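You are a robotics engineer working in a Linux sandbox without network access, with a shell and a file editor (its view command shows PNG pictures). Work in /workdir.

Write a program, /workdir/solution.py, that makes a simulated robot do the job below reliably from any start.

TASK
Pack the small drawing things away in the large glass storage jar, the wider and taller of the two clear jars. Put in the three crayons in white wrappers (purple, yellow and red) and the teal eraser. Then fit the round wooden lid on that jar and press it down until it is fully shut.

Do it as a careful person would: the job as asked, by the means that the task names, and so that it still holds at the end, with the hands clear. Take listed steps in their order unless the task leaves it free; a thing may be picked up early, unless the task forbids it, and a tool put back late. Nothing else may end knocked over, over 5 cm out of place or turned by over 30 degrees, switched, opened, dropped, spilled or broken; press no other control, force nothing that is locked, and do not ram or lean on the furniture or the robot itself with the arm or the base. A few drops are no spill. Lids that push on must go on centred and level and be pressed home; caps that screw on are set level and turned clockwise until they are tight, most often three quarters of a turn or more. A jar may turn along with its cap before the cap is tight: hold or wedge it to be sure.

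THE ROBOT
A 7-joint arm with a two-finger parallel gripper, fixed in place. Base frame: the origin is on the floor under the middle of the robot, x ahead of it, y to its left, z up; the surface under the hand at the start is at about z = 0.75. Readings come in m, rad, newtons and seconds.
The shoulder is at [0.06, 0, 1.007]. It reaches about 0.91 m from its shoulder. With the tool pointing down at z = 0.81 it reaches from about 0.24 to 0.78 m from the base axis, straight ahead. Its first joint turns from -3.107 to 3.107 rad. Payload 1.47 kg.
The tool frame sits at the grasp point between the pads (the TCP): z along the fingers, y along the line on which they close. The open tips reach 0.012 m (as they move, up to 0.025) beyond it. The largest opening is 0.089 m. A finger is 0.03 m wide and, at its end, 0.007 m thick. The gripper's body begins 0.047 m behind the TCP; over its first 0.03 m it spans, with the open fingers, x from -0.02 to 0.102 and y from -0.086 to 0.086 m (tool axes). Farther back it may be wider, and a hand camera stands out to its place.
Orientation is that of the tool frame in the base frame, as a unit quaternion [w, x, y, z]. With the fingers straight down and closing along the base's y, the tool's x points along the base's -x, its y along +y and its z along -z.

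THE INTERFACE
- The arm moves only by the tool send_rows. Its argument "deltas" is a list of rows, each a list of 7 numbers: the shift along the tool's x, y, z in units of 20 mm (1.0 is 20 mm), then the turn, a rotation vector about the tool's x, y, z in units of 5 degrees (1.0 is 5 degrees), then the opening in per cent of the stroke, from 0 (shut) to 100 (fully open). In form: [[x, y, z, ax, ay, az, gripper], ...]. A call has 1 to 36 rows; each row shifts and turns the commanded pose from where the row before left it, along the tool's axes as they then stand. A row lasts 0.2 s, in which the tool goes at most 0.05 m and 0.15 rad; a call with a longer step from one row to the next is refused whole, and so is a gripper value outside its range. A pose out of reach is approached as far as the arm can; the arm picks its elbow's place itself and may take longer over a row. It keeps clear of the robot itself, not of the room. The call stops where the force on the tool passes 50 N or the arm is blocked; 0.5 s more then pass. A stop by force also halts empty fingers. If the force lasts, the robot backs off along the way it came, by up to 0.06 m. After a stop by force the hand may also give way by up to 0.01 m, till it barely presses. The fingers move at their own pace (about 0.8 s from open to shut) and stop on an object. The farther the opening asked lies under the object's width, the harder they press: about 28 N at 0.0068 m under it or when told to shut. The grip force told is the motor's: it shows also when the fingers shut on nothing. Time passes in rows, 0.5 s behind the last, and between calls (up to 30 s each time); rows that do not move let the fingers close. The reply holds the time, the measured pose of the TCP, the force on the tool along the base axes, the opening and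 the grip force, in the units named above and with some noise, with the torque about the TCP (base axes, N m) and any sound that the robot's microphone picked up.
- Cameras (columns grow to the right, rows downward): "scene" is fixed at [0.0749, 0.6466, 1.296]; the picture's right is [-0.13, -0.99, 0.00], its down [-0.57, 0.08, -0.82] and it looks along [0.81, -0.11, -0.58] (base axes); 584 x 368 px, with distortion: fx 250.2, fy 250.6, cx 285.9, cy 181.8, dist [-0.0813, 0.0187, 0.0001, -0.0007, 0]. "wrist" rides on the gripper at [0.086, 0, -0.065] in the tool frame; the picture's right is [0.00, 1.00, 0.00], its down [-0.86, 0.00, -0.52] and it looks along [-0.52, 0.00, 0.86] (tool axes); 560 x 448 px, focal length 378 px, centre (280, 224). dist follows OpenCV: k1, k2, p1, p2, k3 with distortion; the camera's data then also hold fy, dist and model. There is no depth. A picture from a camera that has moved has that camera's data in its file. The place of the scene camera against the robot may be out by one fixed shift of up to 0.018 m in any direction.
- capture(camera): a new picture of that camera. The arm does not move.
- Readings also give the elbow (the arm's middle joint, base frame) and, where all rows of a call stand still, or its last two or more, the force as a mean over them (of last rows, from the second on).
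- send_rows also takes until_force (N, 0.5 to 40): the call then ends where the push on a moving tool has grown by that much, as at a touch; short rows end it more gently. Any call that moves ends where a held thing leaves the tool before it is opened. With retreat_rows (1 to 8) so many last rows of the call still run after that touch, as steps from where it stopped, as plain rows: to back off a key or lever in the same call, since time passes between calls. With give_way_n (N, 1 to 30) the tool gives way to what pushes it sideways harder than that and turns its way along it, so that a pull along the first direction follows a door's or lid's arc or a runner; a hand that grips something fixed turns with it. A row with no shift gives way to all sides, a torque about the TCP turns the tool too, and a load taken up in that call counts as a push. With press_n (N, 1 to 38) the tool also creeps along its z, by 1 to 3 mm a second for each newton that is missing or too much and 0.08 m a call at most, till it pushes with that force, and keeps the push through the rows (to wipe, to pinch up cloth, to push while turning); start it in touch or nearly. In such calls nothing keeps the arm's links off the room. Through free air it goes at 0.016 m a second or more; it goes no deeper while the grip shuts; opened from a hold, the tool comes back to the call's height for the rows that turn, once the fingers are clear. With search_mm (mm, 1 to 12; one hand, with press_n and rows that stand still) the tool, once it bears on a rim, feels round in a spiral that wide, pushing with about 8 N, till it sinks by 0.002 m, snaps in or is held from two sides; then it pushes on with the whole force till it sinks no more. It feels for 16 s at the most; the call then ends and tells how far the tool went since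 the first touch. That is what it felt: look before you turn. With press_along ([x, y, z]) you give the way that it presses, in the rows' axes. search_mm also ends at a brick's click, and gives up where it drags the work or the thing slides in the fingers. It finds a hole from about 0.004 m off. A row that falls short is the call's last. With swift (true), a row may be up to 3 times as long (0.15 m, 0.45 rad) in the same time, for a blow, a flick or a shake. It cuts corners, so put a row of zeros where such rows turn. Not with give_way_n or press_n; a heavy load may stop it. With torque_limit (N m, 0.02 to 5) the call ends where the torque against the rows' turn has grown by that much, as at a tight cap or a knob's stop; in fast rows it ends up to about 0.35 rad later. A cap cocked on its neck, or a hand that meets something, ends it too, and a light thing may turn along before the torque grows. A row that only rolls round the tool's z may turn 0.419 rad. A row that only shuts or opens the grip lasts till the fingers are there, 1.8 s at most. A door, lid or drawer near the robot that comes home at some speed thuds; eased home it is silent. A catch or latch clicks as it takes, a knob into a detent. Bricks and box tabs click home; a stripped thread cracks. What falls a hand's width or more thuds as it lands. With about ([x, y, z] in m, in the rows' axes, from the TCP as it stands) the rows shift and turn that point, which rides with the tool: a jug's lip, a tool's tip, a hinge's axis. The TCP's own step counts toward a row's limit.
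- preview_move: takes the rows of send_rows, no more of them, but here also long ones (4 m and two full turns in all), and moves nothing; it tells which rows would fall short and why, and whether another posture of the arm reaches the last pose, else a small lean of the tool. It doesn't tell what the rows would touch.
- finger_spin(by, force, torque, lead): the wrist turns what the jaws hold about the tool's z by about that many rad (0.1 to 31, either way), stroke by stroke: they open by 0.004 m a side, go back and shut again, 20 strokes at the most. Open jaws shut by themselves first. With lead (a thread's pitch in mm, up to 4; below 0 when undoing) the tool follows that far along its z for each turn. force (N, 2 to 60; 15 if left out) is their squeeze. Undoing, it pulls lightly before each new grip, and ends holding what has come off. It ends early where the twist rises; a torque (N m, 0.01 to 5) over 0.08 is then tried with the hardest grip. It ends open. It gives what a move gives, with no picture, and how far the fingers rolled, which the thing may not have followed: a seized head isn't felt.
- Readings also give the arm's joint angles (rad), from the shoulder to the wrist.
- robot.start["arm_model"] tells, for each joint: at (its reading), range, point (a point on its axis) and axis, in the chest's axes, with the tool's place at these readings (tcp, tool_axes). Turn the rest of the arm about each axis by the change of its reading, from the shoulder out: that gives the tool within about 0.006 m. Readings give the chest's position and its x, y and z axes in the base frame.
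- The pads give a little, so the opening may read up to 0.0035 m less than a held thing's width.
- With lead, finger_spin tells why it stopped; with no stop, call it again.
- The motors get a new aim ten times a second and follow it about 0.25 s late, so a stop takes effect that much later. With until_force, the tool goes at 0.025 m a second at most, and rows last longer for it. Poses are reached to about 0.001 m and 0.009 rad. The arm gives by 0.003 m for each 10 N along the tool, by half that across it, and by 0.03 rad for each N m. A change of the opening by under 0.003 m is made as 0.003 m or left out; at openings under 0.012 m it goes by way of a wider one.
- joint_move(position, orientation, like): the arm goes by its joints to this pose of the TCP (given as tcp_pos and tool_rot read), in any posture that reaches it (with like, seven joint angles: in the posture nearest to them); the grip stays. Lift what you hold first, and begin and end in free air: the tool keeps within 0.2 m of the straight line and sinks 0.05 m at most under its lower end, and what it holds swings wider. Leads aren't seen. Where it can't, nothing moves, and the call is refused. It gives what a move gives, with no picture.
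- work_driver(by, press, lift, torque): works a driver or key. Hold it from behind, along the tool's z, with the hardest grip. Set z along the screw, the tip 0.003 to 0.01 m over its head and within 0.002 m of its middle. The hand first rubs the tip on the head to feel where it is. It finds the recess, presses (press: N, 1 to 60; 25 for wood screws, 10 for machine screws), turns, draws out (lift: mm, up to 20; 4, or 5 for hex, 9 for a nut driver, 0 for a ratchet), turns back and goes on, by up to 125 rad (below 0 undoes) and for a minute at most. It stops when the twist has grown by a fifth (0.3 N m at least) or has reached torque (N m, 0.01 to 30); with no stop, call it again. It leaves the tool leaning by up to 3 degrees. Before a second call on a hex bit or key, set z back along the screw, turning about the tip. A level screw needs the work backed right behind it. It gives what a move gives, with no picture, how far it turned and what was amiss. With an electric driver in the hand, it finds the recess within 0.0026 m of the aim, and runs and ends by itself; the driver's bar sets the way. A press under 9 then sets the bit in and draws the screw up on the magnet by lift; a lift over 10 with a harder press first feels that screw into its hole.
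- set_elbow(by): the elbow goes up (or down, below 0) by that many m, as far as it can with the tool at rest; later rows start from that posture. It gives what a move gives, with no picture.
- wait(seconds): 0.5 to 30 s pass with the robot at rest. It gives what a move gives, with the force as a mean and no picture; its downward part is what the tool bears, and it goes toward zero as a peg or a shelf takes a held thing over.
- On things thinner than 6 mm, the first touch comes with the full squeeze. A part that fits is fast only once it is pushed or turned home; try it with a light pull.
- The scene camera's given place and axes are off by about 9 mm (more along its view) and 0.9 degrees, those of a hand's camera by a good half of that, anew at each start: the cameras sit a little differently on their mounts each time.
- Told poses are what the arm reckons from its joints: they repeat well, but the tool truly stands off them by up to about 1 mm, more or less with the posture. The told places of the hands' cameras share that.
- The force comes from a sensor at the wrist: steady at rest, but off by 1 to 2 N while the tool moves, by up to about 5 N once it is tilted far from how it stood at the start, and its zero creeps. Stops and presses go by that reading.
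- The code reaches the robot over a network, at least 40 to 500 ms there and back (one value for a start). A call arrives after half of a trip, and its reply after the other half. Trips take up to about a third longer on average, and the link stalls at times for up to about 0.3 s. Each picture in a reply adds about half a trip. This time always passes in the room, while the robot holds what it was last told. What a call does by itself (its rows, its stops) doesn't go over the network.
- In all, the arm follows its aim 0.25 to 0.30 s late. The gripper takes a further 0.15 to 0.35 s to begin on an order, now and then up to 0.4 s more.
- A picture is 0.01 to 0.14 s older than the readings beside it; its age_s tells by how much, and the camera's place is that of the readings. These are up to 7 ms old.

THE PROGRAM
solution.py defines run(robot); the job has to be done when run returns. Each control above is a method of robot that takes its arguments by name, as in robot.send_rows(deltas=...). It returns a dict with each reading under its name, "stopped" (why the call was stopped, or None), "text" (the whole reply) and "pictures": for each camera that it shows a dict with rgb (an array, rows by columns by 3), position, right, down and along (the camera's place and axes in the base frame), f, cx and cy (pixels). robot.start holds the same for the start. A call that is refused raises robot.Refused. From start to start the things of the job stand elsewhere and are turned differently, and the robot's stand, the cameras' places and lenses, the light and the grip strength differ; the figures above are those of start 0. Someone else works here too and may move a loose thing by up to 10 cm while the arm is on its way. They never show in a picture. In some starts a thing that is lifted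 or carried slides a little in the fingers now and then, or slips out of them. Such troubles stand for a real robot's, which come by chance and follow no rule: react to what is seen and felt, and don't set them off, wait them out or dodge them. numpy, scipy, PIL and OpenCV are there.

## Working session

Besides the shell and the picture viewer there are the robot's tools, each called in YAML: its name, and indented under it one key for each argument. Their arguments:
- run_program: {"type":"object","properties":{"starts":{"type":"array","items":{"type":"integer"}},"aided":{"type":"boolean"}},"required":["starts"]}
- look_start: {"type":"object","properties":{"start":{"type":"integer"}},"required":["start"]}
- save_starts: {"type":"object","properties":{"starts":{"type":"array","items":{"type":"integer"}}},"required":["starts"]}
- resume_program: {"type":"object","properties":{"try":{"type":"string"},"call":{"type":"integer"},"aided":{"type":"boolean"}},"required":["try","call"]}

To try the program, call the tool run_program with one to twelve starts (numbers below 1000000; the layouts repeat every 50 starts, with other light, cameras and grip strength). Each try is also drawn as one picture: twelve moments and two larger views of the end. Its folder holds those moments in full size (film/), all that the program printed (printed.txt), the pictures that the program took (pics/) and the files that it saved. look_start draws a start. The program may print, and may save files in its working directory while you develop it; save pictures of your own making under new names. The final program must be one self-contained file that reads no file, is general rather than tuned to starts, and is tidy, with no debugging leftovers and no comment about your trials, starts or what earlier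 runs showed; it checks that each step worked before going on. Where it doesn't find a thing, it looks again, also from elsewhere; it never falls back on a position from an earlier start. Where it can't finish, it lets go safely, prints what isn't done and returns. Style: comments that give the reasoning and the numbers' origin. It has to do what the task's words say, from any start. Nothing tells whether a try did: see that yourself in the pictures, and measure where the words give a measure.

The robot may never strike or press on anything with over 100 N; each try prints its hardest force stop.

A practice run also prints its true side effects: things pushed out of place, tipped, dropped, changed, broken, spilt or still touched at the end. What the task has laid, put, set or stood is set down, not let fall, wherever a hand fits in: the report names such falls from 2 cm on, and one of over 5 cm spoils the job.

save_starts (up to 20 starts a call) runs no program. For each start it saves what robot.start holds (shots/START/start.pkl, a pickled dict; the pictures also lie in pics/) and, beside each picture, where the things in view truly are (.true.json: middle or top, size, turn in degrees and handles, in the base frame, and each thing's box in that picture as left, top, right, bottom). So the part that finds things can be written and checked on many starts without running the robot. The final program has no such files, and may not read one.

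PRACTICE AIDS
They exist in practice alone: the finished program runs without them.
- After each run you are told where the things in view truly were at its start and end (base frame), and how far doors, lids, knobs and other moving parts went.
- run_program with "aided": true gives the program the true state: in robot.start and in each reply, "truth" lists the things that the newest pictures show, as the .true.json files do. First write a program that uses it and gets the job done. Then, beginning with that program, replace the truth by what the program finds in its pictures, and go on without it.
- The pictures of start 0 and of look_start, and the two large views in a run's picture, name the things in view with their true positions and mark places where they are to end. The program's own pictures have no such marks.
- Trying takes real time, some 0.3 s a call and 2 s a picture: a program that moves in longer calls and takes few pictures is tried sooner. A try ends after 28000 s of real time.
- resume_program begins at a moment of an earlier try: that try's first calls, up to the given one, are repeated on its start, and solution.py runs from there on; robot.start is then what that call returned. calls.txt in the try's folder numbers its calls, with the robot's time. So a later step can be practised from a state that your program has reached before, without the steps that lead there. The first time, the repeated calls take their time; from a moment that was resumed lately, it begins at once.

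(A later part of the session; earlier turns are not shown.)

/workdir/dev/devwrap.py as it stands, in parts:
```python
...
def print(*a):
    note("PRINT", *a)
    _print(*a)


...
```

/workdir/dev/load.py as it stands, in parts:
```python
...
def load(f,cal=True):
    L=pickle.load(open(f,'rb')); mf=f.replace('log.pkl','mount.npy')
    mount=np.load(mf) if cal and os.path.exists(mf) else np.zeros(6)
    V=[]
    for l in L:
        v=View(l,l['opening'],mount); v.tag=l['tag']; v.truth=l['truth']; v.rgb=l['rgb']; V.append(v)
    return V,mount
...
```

```bash
cd /workdir && cat runs/015_start0/notes.txt | cut -c1-190
```

```text
[10] cal (307, np.float64(0.00026271461923408886)) [-0.0006  0.0041  0.0013 -0.0037 -0.0009  0.003 ]
[10] jar wide [0.6961 0.2576 0.75  ] 0.836 6.023
[16] cal (599, np.float64(0.0002551702142287964)) [-0.0014  0.0038  0.0014 -0.0042  0.0004  0.0028]
[16] jar close [0.6956 0.2579 0.75  ] 0.696 6.400
[16] item purple [0.98, 0.95, 0.37]
[16] item yellow [0.98, 0.93, 0.35]
[16] item red [0.88, 0.99, 0.76]
[16] item teal [0.5, 0.95, 0.68]
[16] grasp purple [ 3.1416  0.     -0.72    0.      0.25  ] [ 1.3807  0.3685 -0.0391  1.4188 -0.7148  1.4249  1.7328]
[20] sight purple [0.364  0.5204 6.0189] 0.961
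[20] jar check [ 0.0007 -0.002   0.    ] 0.510 0.399
[20] jar near [-0.0297  0.0271  0.    ] 0.392 0.788
[24] sight purple [0.364  0.5209 6.0114] 0.898
[24] jar check [-0.001 -0.001  0.   ] 0.0000 0.0000
[24] jar near [ 0.   -0.12  0.  ] 0.0000 0.0000
[26] down [-0.0005  0.0001  0.0001] [1.4, 0.4, -1.0]
[27] grip 0.0079 28.000 [1.7, 0.7, 0.5]
[34] jar check [ 0.0003 -0.0002  0.    ] 0.941 2.500
[35] lower [-0.0002  0.0003 -0.0011] None
[37] jar check [-0.0001 -0.0006  0.    ] 0.779 2.962
[39] PRINT purple crayon True
[39] grasp yellow [ 3.1416  0.     -0.72    0.      0.25  ] [ 1.4975  0.2404 -0.0455  1.6296 -0.7481  1.1111  1.5048]
[43] sight yellow [0.2833 0.5874 0.2418] 0.924
[43] jar check [-0.001 -0.001  0.   ] 0.0000 0.0000
[43] jar near [-0.021   0.0512  0.    ] 0.391 0.473
[47] sight yellow [0.2832 0.5872 0.2568] 0.854
[47] jar check [-0.001 -0.001  0.   ] 0.0000 0.0000
[47] jar near [ 0.   -0.12  0.  ] 0.0000 0.0000
[51] down [ 0.0006  0.0001 -0.0001] [1.3, -0.8, -0.9]
[52] grip 0.0079 28.100 [1.3, -0.6, -1.2]
[57] jar check [0.0002 0.0002 0.    ] 0.918 2.498
[58] lower [-0.0003  0.0005  0.0004] None
[60] jar check [0.0026 0.0024 0.    ] 0.510 2.925
[62] PRINT yellow crayon True
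[62] grasp red [ 3.1416  0.6    -0.72    0.      0.25  ] [ 0.6635 -0.4822 -0.1628  2.385   0.6886  1.0289 -1.469 ]
[66] sight red [0.3643 0.3151 1.0772] 0.997
[66] jar check [-0.001 -0.001  0.   ] 0.0000 0.0000
[66] jar near [-0.019   0.0591  0.    ] 0.473 0.341
[70] sight red [0.3647 0.3155 1.0795] 0.972
[70] jar check [-0.001 -0.001  0.   ] 0.0000 0.0000
[70] jar near [-0.1162  0.0312  0.    ] 0.0579 0.210
[72] down [-0.0001 -0.0001  0.0001] [1.1, -1.9, 0.6]
[73] grip 0.0079 27.600 [0.1, -2.0, 3.4]
[78] jar check [ 0.0004 -0.0002  0.    ] 0.914 2.468
[79] lower [-0.0004  0.0007 -0.0001] None
[81] jar check [-0.0003 -0.0002  0.    ] 0.710 2.965
[83] PRINT red crayon True
[83] grasp teal [ 3.1416  0.     -0.72    0.      0.25  ] [ 0.7577 -0.1676  0.0448  2.2142 -0.4772  0.4446  0.6804]
[87] sight teal [0.4761 0.3967 0.5037] 0.8660875
[87] jar check [ 0.0011 -0.0002  0.    ] 0.788 2.638
[91] sight teal [0.4742 0.397  0.4685] 0.97166514
[91] jar check [ 0.0019 -0.0008  0.    ] 0.868 0.455
[91] jar near [ 0.0018 -0.0009  0.    ] 0.867 0.455
[93] down [ 0.0001  0.0001 -0.0001] [1.1, -1.0, -0.6]
[94] grip 0.0220 27.200 [1.0, -1.3, -0.6]
[100] jar check [ 0.0002 -0.0001  0.    ] 0.942 3.200
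[101] lower [ 0.0012 -0.     -0.0002] None
[103] jar check [0.0001 0.     0.    ] 0.902 3.200
[105] PRINT teal eraser True
[109] lid [0.6088 0.1552 0.775 ] 0.903
[109] jar check [0.0008 0.0007 0.    ] 0.795 3.200
[112] lid [0.6082 0.1543 0.775 ] 0.875
[112] jar check [0.0006 0.0005 0.    ] 0.844 1.475
[117] lid grip 64.000 0.0856 0.0000
[124] lid [0.6137 0.1633 0.775 ] 0.917
[124] jar check [0.0011 0.0004 0.    ] 0.727 3.200
[127] lid [0.613  0.1625 0.775 ] 0.875
[127] jar check [0.0006 0.0002 0.    ] 0.788 1.462
[131] lid grip 56.000 0.0884 18.000
[132] lid grip 0.0884 27.400
[133] lid lifted 0.0884 27.000 [0.2, 0.1, -0.8]
[138] jar check [ 0.0004 -0.0006  0.    ] 0.661 3.200
[141] jar check [ 0.0004 -0.0006  0.    ] 0.439 2.975
[144] jar check [ 0.0001 -0.0007  0.    ] 0.614 3.200
[145]    stopped: stopped in row 20: the force on the tool changed by as much as was asked; the commanded po
[145] lid down [-0.0002 -0.0002  0.0017] stopped in row 20: the force on the tool changed by as much as was asked; the commanded pose now lies on the row's line, as far along as the tool got
[158]    stopped: stopped in row 15: the force on the tool changed by as much as was asked; the commanded po
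[158] touch [-0.0002  0.0003  0.0011] [0.1, -0.5, 0.2]
[159] press 6 [0.0003 0.0007 0.0009] [-1.4, -1.2, 6.5] chest axes: [[1.0, 0.0, 0.0002], [0.0, 1.0, 0.0001], [-0.000
[160]     heard: snap
[160] press 12 [-0.      0.0007  0.0001] [-2.8, -1.8, 10.7] heard: snap
[164] PRINT lid True
```

View /workdir/runs/015_start0/film.png

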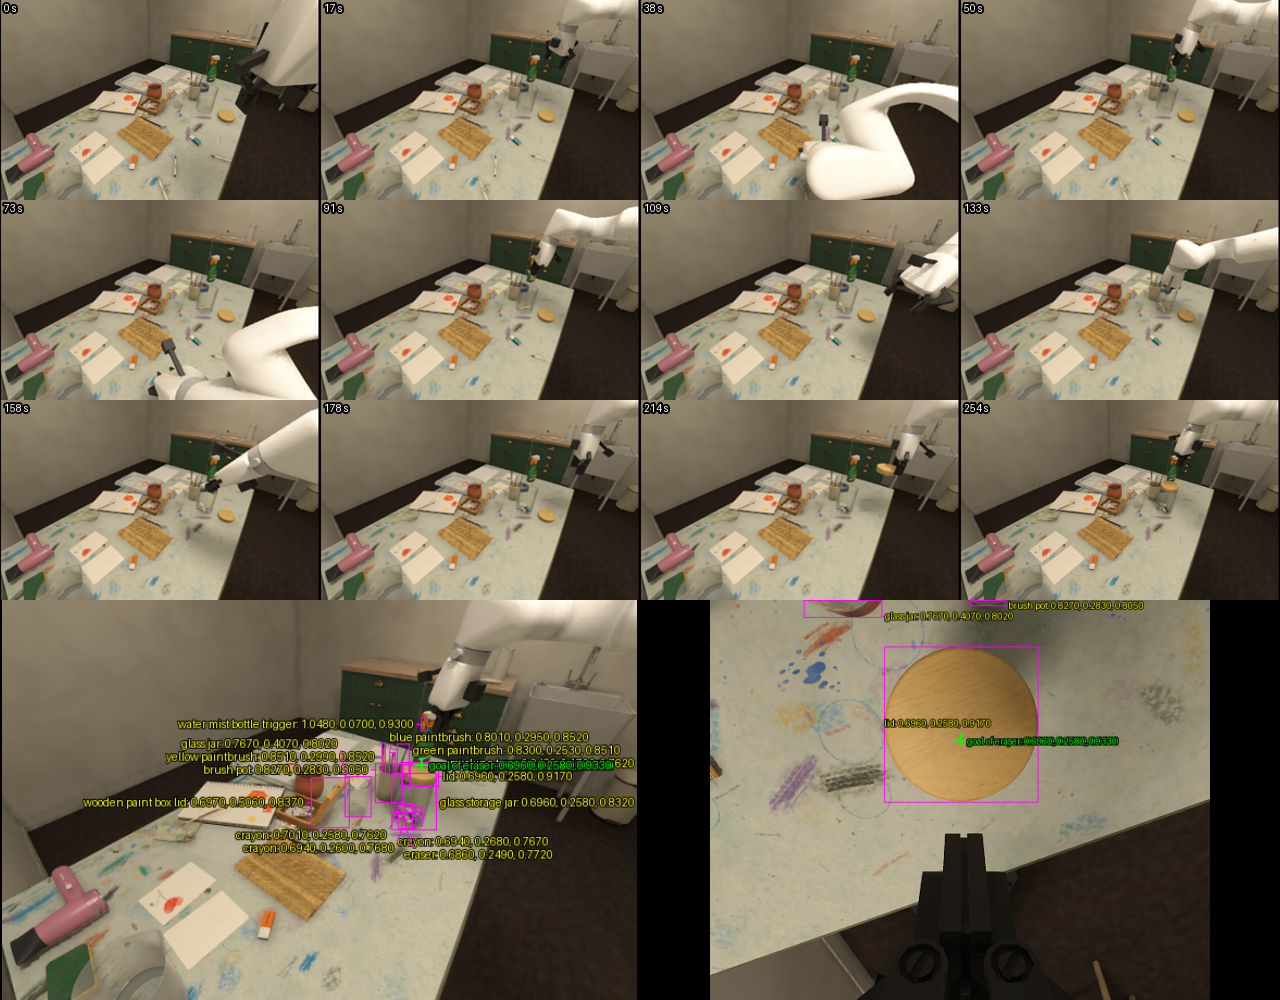

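run_program:
  starts: [14,15,16,17,18,19,20,21]
  aided: true

```text
start 14: the program ran to its end; ended at 381 s after 312 calls; force stops 0; side effects: none; picture: runs/016_start14/film.png
truly, at the start (base frame, m): crayon middle [0.486, 0.486, 0.754], turned -23.0 degrees; glass storage jar middle [0.639, 0.305, 0.832], turned 67.0 degrees; crayon middle [0.246, 0.554, 0.754], turned -137.0 degrees; crayon middle [0.235, 0.423, 0.754], turned 11.0 degrees; eraser middle [0.429, 0.291, 0.756], turned 164.0 degrees
truly, at the end (base frame, m): crayon middle [0.641, 0.305, 0.759], turned 92.0 degrees; glass storage jar middle [0.639, 0.304, 0.832], turned 68.0 degrees; crayon middle [0.639, 0.308, 0.767], turned -179.0 degrees; crayon middle [0.644, 0.309, 0.775], turned -43.0 degrees; eraser middle [0.429, 0.291, 0.756], turned 164.0 degrees
truly, parts that move: wooden paint box lid turns from 0 (shut) to 112 (open) degrees: 112 at the start, 112 to 112 on the way, 112 at the end; brass hook turns from 0 (shut) to 80 (open) degrees: 80 at the start, 80 to 80 on the way, 80 at the end; water mist bottle trigger turns from 0 (shut) to 20 (open) degrees: -0 at the start, -0 to -0 on the way, -0 at the end; bamboo slats turns from 100 (shut) to 0 (open) degrees: 100.2 at the start, 100.2 to 100.2 on the way, 100.2 at the end; bamboo slats turns from 58 (shut) to 0 (open) degrees: 57.9 at the start, 57.9 to 57.9 on the way, 57.9 at the end; bamboo slats turns from 48 (shut) to 0 (open) degrees: 47.8 at the start, 47.8 to 47.8 on the way, 47.8 at the end; bamboo slats turns from -9 (shut) to 0 (open) degrees: -8.8 at the start, -8.8 to -8.8 on the way, -8.8 at the end; bamboo slats turns from -17 (shut) to 0 (open) degrees: -17 at the start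, -17 to -17 on the way, -17 at the end
purple crayon True
yellow crayon True
red crayon True
teal eraser: it does not stay in one place
teal eraser: it does not stay in one place
teal eraser: it does not stay in one place
teal eraser: it does not stay in one place
teal eraser: it does not stay in one place
teal eraser: it does not stay in one place
teal eraser False
lid: the arm did not get there (stopped in row 4: the held thing left the tool; the commanded pose is now the measured one)
lid: it is no longer where it lay
lid False

start 15: the program ran to its end; ended at 369 s after 264 calls; force stops 0; side effects: none; picture: runs/016_start15/film.png
truly, at the start (base frame, m): crayon middle [0.431, 0.301, 0.754], turned -52.0 degrees; glass storage jar middle [0.504, 0.381, 0.832], turned 65.0 degrees; crayon middle [0.449, 0.524, 0.754], turned -172.0 degrees; eraser middle [0.245, 0.639, 0.756], turned 6.0 degrees; lid middle [0.537, 0.226, 0.763], turned 135.0 degrees; brass hook middle [0.6, 0.568, 0.899], turned to 80.0 degrees (shut 0.0, open 80.0); blue paintbrush middle [0.73, 0.366, 0.852], turned -5.0 degrees
truly, at the end (base frame, m): crayon middle [0.478, 0.384, 0.784], turned 101.0 degrees; glass storage jar middle [0.501, 0.388, 0.832], turned 65.0 degrees; crayon middle [0.5, 0.385, 0.759], turned 165.0 degrees; crayon middle [0.496, 0.389, 0.766], turned 85.0 degrees; eraser middle [0.507, 0.4, 0.771], turned 26.0 degrees; blue paintbrush middle [0.73, 0.366, 0.852], turned -5.0 degrees; lid middle [0.545, 0.298, 0.763], turned 112.0 degrees; yellow paintbrush middle [0.78, 0.37, 0.852], turned 115.0 degrees; brush pot middle [0.757, 0.354, 0.805], turned 135.0 degrees; brass hook middle [0.6, 0.568, 0.899], turned to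 80.0 degrees (shut 0.0, open 80.0); glass jar middle [0.697, 0.477, 0.802], turned 135.0 degrees; wooden paint box lid middle [0.627, 0.577, 0.837], turned to 112.0 degrees (shut 0.0, open 112.0); masking tape middle [0.877, 0.24, 0.762], turned 135.0 degrees
truly, parts that move: brass hook turns from 0 (shut) to 80 (open) degrees: 80 at the start, 80 to 80 on the way, 80 at the end; wooden paint box lid turns from 0 (shut) to 112 (open) degrees: 112 at the start, 112 to 112 on the way, 112 at the end; bamboo slats turns from 100 (shut) to 0 (open) degrees: 100.2 at the start, 100.2 to 100.2 on the way, 100.2 at the end; bamboo slats turns from 48 (shut) to 0 (open) degrees: 47.8 at the start, 47.8 to 47.8 on the way, 47.8 at the end; bamboo slats turns from 58 (shut) to 0 (open) degrees: 57.9 at the start, 57.9 to 57.9 on the way, 57.9 at the end; bamboo slats turns from -9 (shut) to 0 (open) degrees: -8.8 at the start, -8.8 to -8.8 on the way, -8.8 at the end; bamboo slats turns from 30 (shut) to 0 (open) degrees: -0 at the start, -0 to -0 on the way, -0 at the end; bamboo slats turns from -17 (shut) to 0 (open) degrees: -17 at the start, -17 to -17 on the way, -17 at the end
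purple crayon True
yellow crayon: it slipped out on the way
yellow crayon False
red crayon True
teal eraser True
lid False

start 16: the program ran to its end; ended at 316 s after 206 calls; force stops 0; side effects: none; picture: runs/016_start16/film.png
truly, at the start (base frame, m): crayon middle [0.457, 0.382, 0.754], turned 83.0 degrees; glass storage jar middle [0.567, 0.349, 0.832], turned 49.0 degrees; crayon middle [0.361, 0.359, 0.754], turned -24.0 degrees; crayon middle [0.215, 0.645, 0.754], turned -6.0 degrees; eraser middle [0.214, 0.465, 0.756], turned -71.0 degrees
truly, at the end (base frame, m): crayon middle [0.567, 0.347, 0.759], turned -25.0 degrees; glass storage jar middle [0.567, 0.349, 0.832], turned 49.0 degrees; crayon middle [0.556, 0.35, 0.769], turned 90.0 degrees; eraser middle [0.58, 0.353, 0.773], turned -151.0 degrees
truly, parts that move: wooden paint box lid turns from 0 (shut) to 112 (open) degrees: 112 at the start, 112 to 112 on the way, 112 at the end; brass hook turns from 0 (shut) to 80 (open) degrees: 80 at the start, 80 to 80 on the way, 80 at the end; bamboo slats turns from 100 (shut) to 0 (open) degrees: 100.2 at the start, 100.2 to 100.2 on the way, 100.2 at the end; bamboo slats turns from 58 (shut) to 0 (open) degrees: 57.9 at the start, 57.9 to 57.9 on the way, 57.9 at the end; bamboo slats turns from 48 (shut) to 0 (open) degrees: 47.8 at the start, 47.8 to 47.8 on the way, 47.8 at the end; bamboo slats turns from -9 (shut) to 0 (open) degrees: -8.8 at the start, -8.8 to -8.8 on the way, -8.8 at the end; bamboo slats turns from 30 (shut) to 0 (open) degrees: -0 at the start, -0 to -0 on the way, -0 at the end; bamboo slats turns from -17 (shut) to 0 (open) degrees: -17 at the start, -17 to -17 on the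 way, -17 at the end
purple crayon True
yellow crayon: the fingers missed it
yellow crayon True
red crayon True
teal eraser True
lid: the swing fell short (the held thing left the tool; the commanded pose is now the measured one)
lid: it is no longer where it lay
lid False

start 17: the program ran to its end; ended at 411 s after 285 calls; force stops 0; side effects: none; picture: runs/016_start17/film.png
truly, at the start (base frame, m): crayon middle [0.38, 0.371, 0.754], turned 158.0 degrees; glass storage jar middle [0.584, 0.369, 0.832], turned 113.0 degrees; crayon middle [0.325, 0.619, 0.754], turned -101.0 degrees; crayon middle [0.332, 0.332, 0.754], turned -43.0 degrees; eraser middle [0.365, 0.539, 0.756], turned 94.0 degrees
truly, at the end (base frame, m): crayon middle [0.588, 0.388, 0.763], turned 132.0 degrees; glass storage jar middle [0.588, 0.388, 0.832], turned 115.0 degrees; crayon middle [0.582, 0.383, 0.765], turned 130.0 degrees; crayon middle [0.593, 0.382, 0.77], turned -141.0 degrees; eraser middle [0.592, 0.401, 0.773], turned 84.0 degrees; blue paintbrush middle [0.73, 0.366, 0.852], turned -5.0 degrees; green paintbrush middle [0.759, 0.324, 0.851], turned -126.0 degrees; lid middle [0.562, 0.293, 0.763], turned 135.0 degrees; yellow paintbrush middle [0.78, 0.37, 0.852], turned 115.0 degrees; brush pot middle [0.757, 0.354, 0.805], turned 135.0 degrees; brass hook middle [0.6, 0.568, 0.899], turned to 80.0 degrees (shut 0.0, open 80.0); glass jar middle [0.697, 0.477, 0.802], turned 135.0 degrees; wooden paint box lid middle [0.627, 0.577, 0.837], turned to 112.0 degrees (shut 0.0, open 112.0)
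truly, parts that move: wooden paint box lid turns from 0 (shut) to 112 (open) degrees: 112 at the start, 112 to 112 on the way, 112 at the end; brass hook turns from 0 (shut) to 80 (open) degrees: 80 at the start, 80 to 80 on the way, 80 at the end; water mist bottle trigger turns from 0 (shut) to 20 (open) degrees: -0 at the start, -0 to -0 on the way, -0 at the end; bamboo slats turns from 100 (shut) to 0 (open) degrees: 100.2 at the start, 100.2 to 100.2 on the way, 100.2 at the end; bamboo slats turns from 58 (shut) to 0 (open) degrees: 57.9 at the start, 57.9 to 57.9 on the way, 57.9 at the end; bamboo slats turns from 48 (shut) to 0 (open) degrees: 47.8 at the start, 47.8 to 47.8 on the way, 47.8 at the end; bamboo slats turns from 30 (shut) to 0 (open) degrees: -0 at the start, -0 to -0 on the way, -0 at the end; bamboo slats turns from -9 (shut) to 0 (open) degrees: -8.8 at the start, -8.8 to -8.8 on the way, -8.8 at the end
purple crayon True
yellow crayon True
red crayon True
teal eraser: it slipped out on the way
teal eraser False
lid False

start 18: the program ran to its end; ended at 268 s after 184 calls; force stops 0; side effects: store jar/cap on the floor; picture: runs/016_start18/film.png
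truly, at the start (base frame, m): crayon middle [0.467, 0.466, 0.754], turned 128.0 degrees; glass storage jar middle [0.467, 0.245, 0.832], turned 17.0 degrees; crayon middle [0.535, 0.361, 0.754], turned 70.0 degrees; crayon middle [0.3, 0.402, 0.754], turned 31.0 degrees; eraser middle [0.598, 0.316, 0.756], turned 50.0 degrees
truly, at the end (base frame, m): crayon middle [0.463, 0.25, 0.761], turned 53.0 degrees; glass storage jar middle [0.467, 0.246, 0.832], turned 16.0 degrees; crayon middle [0.471, 0.245, 0.766], turned 68.0 degrees; crayon middle [0.465, 0.24, 0.773], turned -22.0 degrees; eraser middle [0.481, 0.245, 0.779], turned -178.0 degrees
truly, parts that move: brass hook turns from 0 (shut) to 80 (open) degrees: 80 at the start, 80 to 80 on the way, 80 at the end; wooden paint box lid turns from 0 (shut) to 112 (open) degrees: 112 at the start, 112 to 112 on the way, 112 at the end; bamboo slats turns from 100 (shut) to 0 (open) degrees: 100.2 at the start, 100.2 to 100.2 on the way, 100.2 at the end; bamboo slats turns from 100 (shut) to 0 (open) degrees: 100.2 at the start, 100.2 to 100.2 on the way, 100.2 at the end; bamboo slats turns from 48 (shut) to 0 (open) degrees: 47.8 at the start, 47.8 to 47.8 on the way, 47.8 at the end; bamboo slats turns from 58 (shut) to 0 (open) degrees: 57.9 at the start, 57.9 to 57.9 on the way, 57.9 at the end; bamboo slats turns from -9 (shut) to 0 (open) degrees: -8.8 at the start, -8.8 to -8.8 on the way, -8.8 at the end; bamboo slats turns from 30 (shut) to 0 (open) degrees: -0 at the start, -0 to -0 on the way, -0 at the end
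purple crayon: the fingers missed it
purple crayon True
yellow crayon True
red crayon True
teal eraser True
lid: the arm did not get there (None)
lid: it is no longer where it lay
lid False

start 19: the program ran to its end; ended at 385 s after 237 calls; force stops 0; side effects: none; picture: runs/016_start19/film.png
truly, at the start (base frame, m): crayon middle [0.534, 0.361, 0.754], turned -57.0 degrees; glass storage jar middle [0.404, 0.281, 0.832], turned -27.0 degrees; crayon middle [0.134, 0.559, 0.754], turned 76.0 degrees; crayon middle [0.308, 0.445, 0.754], turned -3.0 degrees; eraser middle [0.301, 0.677, 0.756], turned 119.0 degrees
truly, at the end (base frame, m): crayon middle [0.405, 0.28, 0.759], turned -154.0 degrees; glass storage jar middle [0.404, 0.283, 0.832], turned -25.0 degrees; crayon middle [0.402, 0.283, 0.766], turned -114.0 degrees; crayon middle [0.41, 0.28, 0.767], turned 66.0 degrees; eraser middle [0.388, 0.298, 0.766], turned 45.0 degrees
truly, parts that move: wooden paint box lid turns from 0 (shut) to 112 (open) degrees: 112 at the start, 112 to 112 on the way, 112 at the end; brass hook turns from 0 (shut) to 80 (open) degrees: 80 at the start, 80 to 80 on the way, 80 at the end; bamboo slats turns from 100 (shut) to 0 (open) degrees: 100.2 at the start, 100.2 to 100.2 on the way, 100.2 at the end; bamboo slats turns from 58 (shut) to 0 (open) degrees: 57.9 at the start, 57.9 to 57.9 on the way, 57.9 at the end; bamboo slats turns from 48 (shut) to 0 (open) degrees: 47.8 at the start, 47.8 to 47.8 on the way, 47.8 at the end; bamboo slats turns from 30 (shut) to 0 (open) degrees: -0 at the start, -0 to -0 on the way, -0 at the end; bamboo slats turns from -9 (shut) to 0 (open) degrees: -8.8 at the start, -8.8 to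 -8.8 on the way, -8.8 at the end; bamboo slats turns from -17 (shut) to 0 (open) degrees: -17 at the start, -17 to -17 on the way, -17 at the end
purple crayon True
yellow crayon True
red crayon True
teal eraser: the fingers missed it
teal eraser: the fingers missed it
teal eraser True
lid: the arm did not get there (None)
lid: it is no longer where it lay
lid False

start 20: the program ran to its end; ended at 511 s after 395 calls; force stops 0; side effects: store jar/cap on the floor; picture: runs/016_start20/film.png
truly, at the start (base frame, m): crayon middle [0.393, 0.365, 0.754], turned 131.0 degrees; glass storage jar middle [0.53, 0.426, 0.832], turned -79.0 degrees; crayon middle [0.354, 0.583, 0.754], turned 31.0 degrees; crayon middle [0.189, 0.474, 0.754], turned 131.0 degrees; eraser middle [0.245, 0.548, 0.756], turned 93.0 degrees
truly, at the end (base frame, m): 
truly, parts that move: wooden paint box lid turns from 0 (shut) to 112 (open) degrees: 112 at the start, 112 to 112 on the way, 112 at the end; brass hook turns from 0 (shut) to 80 (open) degrees: 80 at the start, 80 to 80 on the way, 80 at the end; bamboo slats turns from 100 (shut) to 0 (open) degrees: 100.2 at the start, 100.2 to 100.2 on the way, 100.2 at the end; bamboo slats turns from 58 (shut) to 0 (open) degrees: 57.9 at the start, 57.9 to 57.9 on the way, 57.9 at the end; bamboo slats turns from 48 (shut) to 0 (open) degrees: 47.8 at the start, 47.8 to 47.8 on the way, 47.8 at the end; bamboo slats turns from -9 (shut) to 0 (open) degrees: -8.8 at the start, -8.8 to -8.8 on the way, -8.8 at the end; bamboo slats turns from 30 (shut) to 0 (open) degrees: -0 at the start, -0 to -0 on the way, -0 at the end; bamboo slats turns from -17 (shut) to 0 (open) degrees: -17 at the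 start, -17 to -17 on the way, -17 at the end
purple crayon: it slipped out on the way
purple crayon False
yellow crayon True
red crayon True
teal eraser: it slipped out as it was lifted
teal eraser: it slipped out as it was lifted
teal eraser: it does not stay in one place
teal eraser: the fingers missed it
teal eraser: it does not stay in one place
teal eraser: it does not stay in one place
teal eraser False
lid: the arm did not get there (None)
lid: it is no longer where it lay
lid False

start 21: the program ran to its end; ended at 518 s after 380 calls; force stops 0; side effects: none; picture: runs/016_start21/film.png
truly, at the start (base frame, m): crayon middle [0.453, 0.267, 0.754], turned -55.0 degrees; glass storage jar middle [0.564, 0.317, 0.832], turned -166.0 degrees; crayon middle [0.366, 0.566, 0.754], turned -129.0 degrees; crayon middle [0.496, 0.429, 0.754], turned 18.0 degrees; eraser middle [0.342, 0.38, 0.756], turned -177.0 degrees
truly, at the end (base frame, m): crayon middle [0.562, 0.319, 0.759], turned 75.0 degrees; glass storage jar middle [0.564, 0.318, 0.832], turned -156.0 degrees; crayon middle [0.564, 0.319, 0.767], turned 127.0 degrees; crayon middle [0.569, 0.329, 0.771], turned -19.0 degrees; eraser middle [0.342, 0.38, 0.756], turned -177.0 degrees; lid middle [0.564, 0.318, 0.917], turned 7.0 degrees; wooden paint box lid middle [0.697, 0.506, 0.837], turned to 112.0 degrees (shut 0.0, open 112.0); glass jar middle [0.767, 0.407, 0.802], turned 135.0 degrees; brush pot middle [0.827, 0.283, 0.805], turned 135.0 degrees; bamboo slats middle [0.585, 0.587, 0.763], turned to 100.2 degrees (shut 100.0, open 0.0); bamboo slats middle [0.588, 0.585, 0.756], turned to 57.9 degrees (shut 58.0, open 0.0); bamboo slats middle [0.576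, 0.596, 0.762], turned to 47.8 degrees (shut 48.0, open 0.0); bamboo slats middle [0.573, 0.599, 0.751], turned to -0.0 degrees (shut 30.0, open 0.0); bamboo slats middle [0.565, 0.608, 0.756], turned to -8.8 degrees (shut -9.0, open 0.0); pencil middle [0.629, 0.6, 0.754], turned 142.0 degrees; bamboo slats middle [0.553, 0.62, 0.754], turned to -17.0 degrees (shut -17.0, open 0.0)
truly, parts that move: wooden paint box lid turns from 0 (shut) to 112 (open) degrees: 112 at the start, 112 to 112 on the way, 112 at the end; brass hook turns from 0 (shut) to 80 (open) degrees: 80 at the start, 80 to 80 on the way, 80 at the end; bamboo slats turns from 100 (shut) to 0 (open) degrees: 100.2 at the start, 100.2 to 100.2 on the way, 100.2 at the end; bamboo slats turns from 48 (shut) to 0 (open) degrees: 47.8 at the start, 47.8 to 47.8 on the way, 47.8 at the end; bamboo slats turns from 58 (shut) to 0 (open) degrees: 57.9 at the start, 57.9 to 57.9 on the way, 57.9 at the end; bamboo slats turns from -9 (shut) to 0 (open) degrees: -8.8 at the start, -8.8 to -8.8 on the way, -8.8 at the end; bamboo slats turns from 30 (shut) to 0 (open) degrees: -0 at the start, -0 to -0 on the way, -0 at the end; bamboo slats turns from -17 (shut) to 0 (open) degrees: -17 at the start, -17 to -17 on the way, -17 at the end
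purple crayon True
yellow crayon True
red crayon: it slipped out on the way
red crayon False
teal eraser: it does not stay in one place
teal eraser: it does not stay in one place
teal eraser: it does not stay in one place
teal eraser: it does not stay in one place
teal eraser: it does not stay in one place
teal eraser: it does not stay in one place
teal eraser False
lid: the arm did not get there (None)
lid True
```

```bash
cd /workdir && for s in 14 15 16 17 18 19 20 21; do echo "== $s"; grep -E "lid (grip|lifted|down)|PRINT lid|press|left the tool|heard" runs/016_start$s/notes.txt | sed 's/lid grip/g/; s/; the commanded.*//; s/chest axes.*//' | cut -c1-70 | tr '\n' '|'; echo; done
```

```text
== 14
[248]    stopped: stopped in row 3: the held thing left the tool|[248] g 72.000 0.0860 0.200|[262] g 64.000 0.0856 0.0000|[276] g 56.000 0.0880 17.600|[277] g 0.0876 18.300|[278] lid lifted 0.0876 17.500 [0.7, -0.2, -1.4]|[287]    stopped: stopped in row 4: the held thing left the tool|[287] PRINT lid: the arm did not get there (stopped in row 4: the held|[292] PRINT lid: it is no longer where it lay|[313] PRINT lid False|
== 15
[58]     heard: thud|[151] g 72.000 0.0832 2.000|[165] g 80.000 0.0860 0.0000|[180] g 64.000 0.0864 0.900|[194] g 56.000 0.0860 0.300|[208]    stopped: stopped in row 3: the held thing left the tool|[208] g 88.000 0.0840 0.1000|[226] g 96.000 0.0864 0.1000|[246] g 104.000 0.0836 4.400|[262] g 112.000 0.0856 0.0000|[265] PRINT lid False|
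== 16
[129] g 64.000 0.0861 0.300|[143] g 328.000 0.0876 15.900|[144] g 0.0873 17.000|[145]    stopped: stopped in row 14: the held thing left the tool|[145]     heard: thud|stopped in row 14: the held thing left the tool;|[145] lid lifted 0.0777 0.0000 [-0.2, 0.2, 0.0]|[163] g 72.000 0.0856 0.0000|[177] g 56.000 0.0876 16.100|[178] g 0.0873 21.100|[179] lid lifted 0.0873 16.500 [0.2, 0.3, -1.1]|[182]    stopped: the held thing left the tool|[182]     heard: thud|stopped: the held thing left the tool; the comma|[182] PRINT lid: the swing fell short (the held thing left the tool|[186] PRINT lid: it is no longer where it lay|[207] PRINT lid False|
== 17
[100]     heard: thud|[150] g 72.000 0.0857 0.1000|[164]    stopped: stopped in row 3: the held thing left the tool|[164] g 80.000 0.0768 0.0000|[178] g 64.000 0.0857 0.1000|[192] g 56.000 0.0864 0.0000|[206] g 88.000 0.0864 0.1000|[220] g 96.000 0.0869 0.700|[235] g 48.000 0.0864 0.500|[249] g 104.000 0.0869 0.500|[283] g 72.000 0.0864 0.800|[286] PRINT lid False|
== 18
[132] g 64.000 0.0856 0.1000|[146] g 72.000 0.0884 16.500|[147] g 0.0880 21.500|[148] lid lifted 0.0880 21.600 [0.2, 0.0, -0.8]|[159] PRINT lid: the arm did not get there (None)|[161]     heard: thud|[162]     heard: thud|[164] PRINT lid: it is no longer where it lay|[185] PRINT lid False|
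== 19
[98]    stopped: stopped in row 3: the held thing left the tool|[156]    stopped: stopped in row 3: the held thing left the tool|[156] g 96.000 0.0888 0.0000|[170] g 104.000 0.0848 9.300|[171] g 0.0844 16.200|[185] g 112.000 0.0860 0.1000|[199] g 120.000 0.0876 15.900|[200] g 0.0872 26.800|[201] lid lifted 0.0872 26.600 [0.1, 0.2, -0.9]|[212] PRINT lid: the arm did not get there (None)|[214]     heard: thud, thud|[215]     heard: thud, thud|[217] PRINT lid: it is no longer where it lay|[238] PRINT lid False|
== 20
[37]     heard: thud|[133]    stopped: stopped in row 13: the held thing left the tool|[133]     heard: thud|stopped in row 13: the held thing left the tool;|[149]    stopped: stopped in row 8: the held thing left the tool|[149]     heard: thud|stopped in row 8: the held thing left the tool; |[298]    stopped: stopped in row 3: the held thing left the tool|[298] g 72.000 0.0887 0.0000|[312] g 336.000 0.0860 0.900|[326] g 328.000 0.0860 15.000|[327] g 0.0857 17.800|[343] g 64.000 0.0860 0.0000|[357] g 56.000 0.0887 16.200|[358] g 0.0887 22.600|[359] lid lifted 0.0887 22.700 [0.5, 0.0, -0.7]|[370] PRINT lid: the arm did not get there (None)|[372]     heard: thud|[373]     heard: thud|[375] PRINT lid: it is no longer where it lay|[396] PRINT lid False|
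== 21
[79]     heard: thud|[275] g 64.000 0.0861 0.600|[289] g 56.000 0.0884 18.000|[290] g 0.0884 26.500|[291] lid lifted 0.0881 26.100 [-0.4, -0.1, -0.6]|[294]    stopped: the held thing left the tool|[294]     heard: thud, thud|stopped: the held thing left the tool; the|[302] PRINT lid: the arm did not get there (None)|[318]    stopped: stopped in row 3: the held thing left the tool|[318] g 320.000 0.0865 0.200|[332] g 328.000 0.0855 0.0000|[346] g 48.000 0.0884 16.100|[347] g 0.0884 27.300|[348] lid lifted 0.0884 27.500 [-0.3, 0.0, -0.7]|[362] lid down [-0.0002 -0.0001  0.0022] stopped in row 19: the force |[376] press 6 [ 0.0003 -0.0004  0.0009] [-1.7, -0.8, 6.0] |[377]     heard: snap|[377] press 12 [ 0.0001 -0.0004 -0.0001] [-4.1, -2.2, 11.7] heard: sna|[381] PRINT lid True|
```

```bash
cd /workdir && cat > dev/show.py <<'EOF'
import pickle,sys,numpy as np
np.set_printoptions(suppress=True,precision=3,linewidth=200)
def show(run,a,b,names=()):
    L=pickle.load(open(f'runs/{run}/log.pkl','rb'))
    for i in range(a,min(b,len(L))):
        n,kw,r=L[i]
        T=[(t['name'][:6],t['centre'],t.get('yaw'),t.get('tilt')) for t in r.get('truth',[]) if t['name'] in names]
        if n=='capture': print(i,'cap',T); continue
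        print(i,n[:4],len(kw.get('deltas',[])),'g%.0f'%kw['deltas'][-1][6] if 'deltas' in kw else '','t%.1f'%r['clock'],r['tcp_pos'],r['opening'],r['grasp_force'],r['wrist_force'],(r['stopped'] or '')[:45],'THUD' if 'thud' in r['text'] else '',T if '-t' in sys.argv else '')
if __name__=='__main__': show(sys.argv[1],int(sys.argv[2]),int(sys.argv[3]),sys.argv[4].split(',') if len(sys.argv)>4 else ())
EOF
python3 dev/show.py 016_start15 49 60; echo; python3 dev/show.py 016_start17 91 102; echo; python3 dev/show.py 016_start20 27 38;echo; python3 dev/show.py 016_start21 70 81; grep -E "teal" runs/016_start14/notes.txt | head -8 | cut -c1-150
```

```text
49 join 0  t78.3 [0.4766, 0.3577, 1.0697] 0.008 27.9 [-0.2, 0.0, -0.7]   
50 send 3 g0 t79.5 [0.5085, 0.3835, 1.0168] 0.008 27.9 [0.1, -0.4, 0.1]   
51 send 1 g0 t80.4 [0.5084, 0.3837, 1.016] 0.008 27.9 [-0.4, -0.5, -0.6]   
52 cap []
53 send 25 g0 t86.1 [0.5078, 0.3824, 0.8968] 0.008 27.9 [-0.2, -0.6, -0.3]   
54 send 1 g0 t86.9 [0.5077, 0.3823, 0.8967] 0.008 27.9 [-0.2, -0.2, -0.4]   
55 cap []
56 send 7 g0 t89.3 [0.477, 0.3589, 1.0698] 0.008 27.6 [0.0, -0.1, -0.1]   
57 send 3 g100 t91.8 [0.4771, 0.359, 1.0697] 0.0888 0.1 [-0.1, -0.1, -0.3]  THUD 
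58 join 0  t94.4 [0.1971, 0.549, 1.1429] 0.0888 0.1 [-0.5, 0.2, 0.7]   
59 send 1 g100 t96.0 [0.1959, 0.5492, 1.1429] 0.0888 0.1 [-0.4, 0.1, 0.5]   

91 join 0  t153.4 [0.5511, 0.3466, 1.0693] 0.0221 23.6 [-0.1, 0.3, 0.0]   
92 send 3 g15 t154.6 [0.5832, 0.3694, 0.9962] 0.0221 23.6 [0.1, 0.3, 0.6]   
93 send 1 g15 t155.4 [0.5832, 0.3693, 0.9948] 0.0221 23.6 [-0.1, 0.3, -0.1]   
94 cap []
95 send 21 g15 t161.1 [0.5826, 0.3695, 0.8927] 0.0221 24.0 [-0.1, 0.3, 0.3]   
96 send 1 g15 t161.9 [0.5826, 0.3695, 0.8925] 0.0221 23.7 [-0.1, 0.4, 0.2]   
97 cap []
98 send 7 g15 t164.2 [0.5513, 0.3449, 1.0697] 0.0221 24.0 [-0.6, 0.4, 0.1]   
99 send 3 g100 t166.4 [0.5517, 0.3452, 1.0701] 0.0888 0.1 [-0.2, 0.1, 0.3]  THUD 
100 join 0  t168.0 [0.1967, 0.5483, 1.1431] 0.0888 0.1 [-0.3, 0.5, 0.4]   
101 send 1 g100 t168.8 [0.1968, 0.5494, 1.1431] 0.0888 0.0 [-0.5, 0.1, 0.3]   

27 send 13 g0 t41.1 [0.4116, 0.3427, 1.0695] 0.0082 22.8 [0.1, 0.2, -0.5]   
28 join 0  t43.4 [0.5004, 0.3996, 1.0702] 0.0082 23.5 [0.1, -0.1, -0.2]   
29 send 3 g0 t44.7 [0.5299, 0.4268, 1.0141] 0.0082 23.1 [0.0, 0.1, -0.5]   
30 send 1 g0 t45.4 [0.5296, 0.4269, 1.0143] 0.0082 22.7 [-0.1, 0.1, -0.4]   
31 cap []
32 send 26 g0 t51.3 [0.53, 0.4266, 0.8877] 0.0082 22.6 [0.1, -0.1, 0.2]   
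33 send 1 g0 t52.1 [0.5301, 0.4264, 0.8883] 0.0082 23.2 [0.1, -0.2, 0.0]   
34 cap []
35 send 8 g0 t54.6 [0.5006, 0.4, 1.0705] 0.0082 23.0 [-0.3, 0.2, 0.3]   
36 send 3 g100 t56.5 [0.5005, 0.4001, 1.0701] 0.0887 0.1 [0.2, 0.0, -0.5]  THUD 
37 join 0  t58.5 [0.1968, 0.5493, 1.1427] 0.0887 0.1 [0.2, 0.3, 0.1]   

70 join 0  t122.2 [0.5313, 0.2961, 1.0699] 0.0079 28.0 [0.1, 0.1, 0.3]   
71 send 3 g0 t123.6 [0.5657, 0.3177, 1.0145] 0.0079 27.7 [0.0, 0.2, -0.2]   
72 send 1 g0 t124.5 [0.5653, 0.3178, 1.0147] 0.0079 27.8 [-0.3, 0.2, 0.2]   
73 cap []
74 send 26 g0 t130.7 [0.5648, 0.3177, 0.8886] 0.0079 27.6 [0.1, 0.1, 0.2]   
75 send 1 g0 t131.6 [0.5647, 0.3177, 0.8889] 0.0079 27.9 [0.1, -0.1, 0.2]   
76 cap []
77 send 8 g0 t134.3 [0.5316, 0.2966, 1.0692] 0.0079 27.5 [-0.1, 0.2, 0.1]   
78 send 3 g100 t136.6 [0.5316, 0.2969, 1.07] 0.0888 0.1 [0.1, 0.3, 0.2]  THUD 
79 join 0  t139.3 [0.1973, 0.5486, 1.1426] 0.0888 0.1 [0.0, 0.1, 0.3]   
80 send 1 g100 t141.0 [0.1959, 0.5494, 1.1423] 0.0888 0.1 [-0.1, 0.1, 0.3]   
[16] item teal [0.89, 0.97, 0.91]
[81] grasp teal [ 0.    0.   -0.72  0.    0.25] [ 0.8573 -0.2872  0.1229  2.2144 -0.7439  1.0791  1.5632]
[85] sight teal [0.4273 0.291  2.8548] 0.86751384
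[89] sight teal [0.4486 0.2838 5.9861] 0.90538615
[89] grasp teal [ 3.1416  0.     -0.72    0.      0.25  ] [ 0.8186 -0.2511  0.1116  2.1828 -0.7529  1.0676  1.5564]
[94] sight teal [0.426  0.2909 2.9298] 0.90257853
[94] grasp teal [ 0.    0.   -0.72  0.    0.25] [ 0.8372 -0.3214  0.1278  2.2519 -0.7376  1.0294  1.5114]
[98] sight teal [0.4265 0.2909 2.9223] 0.9107391
```

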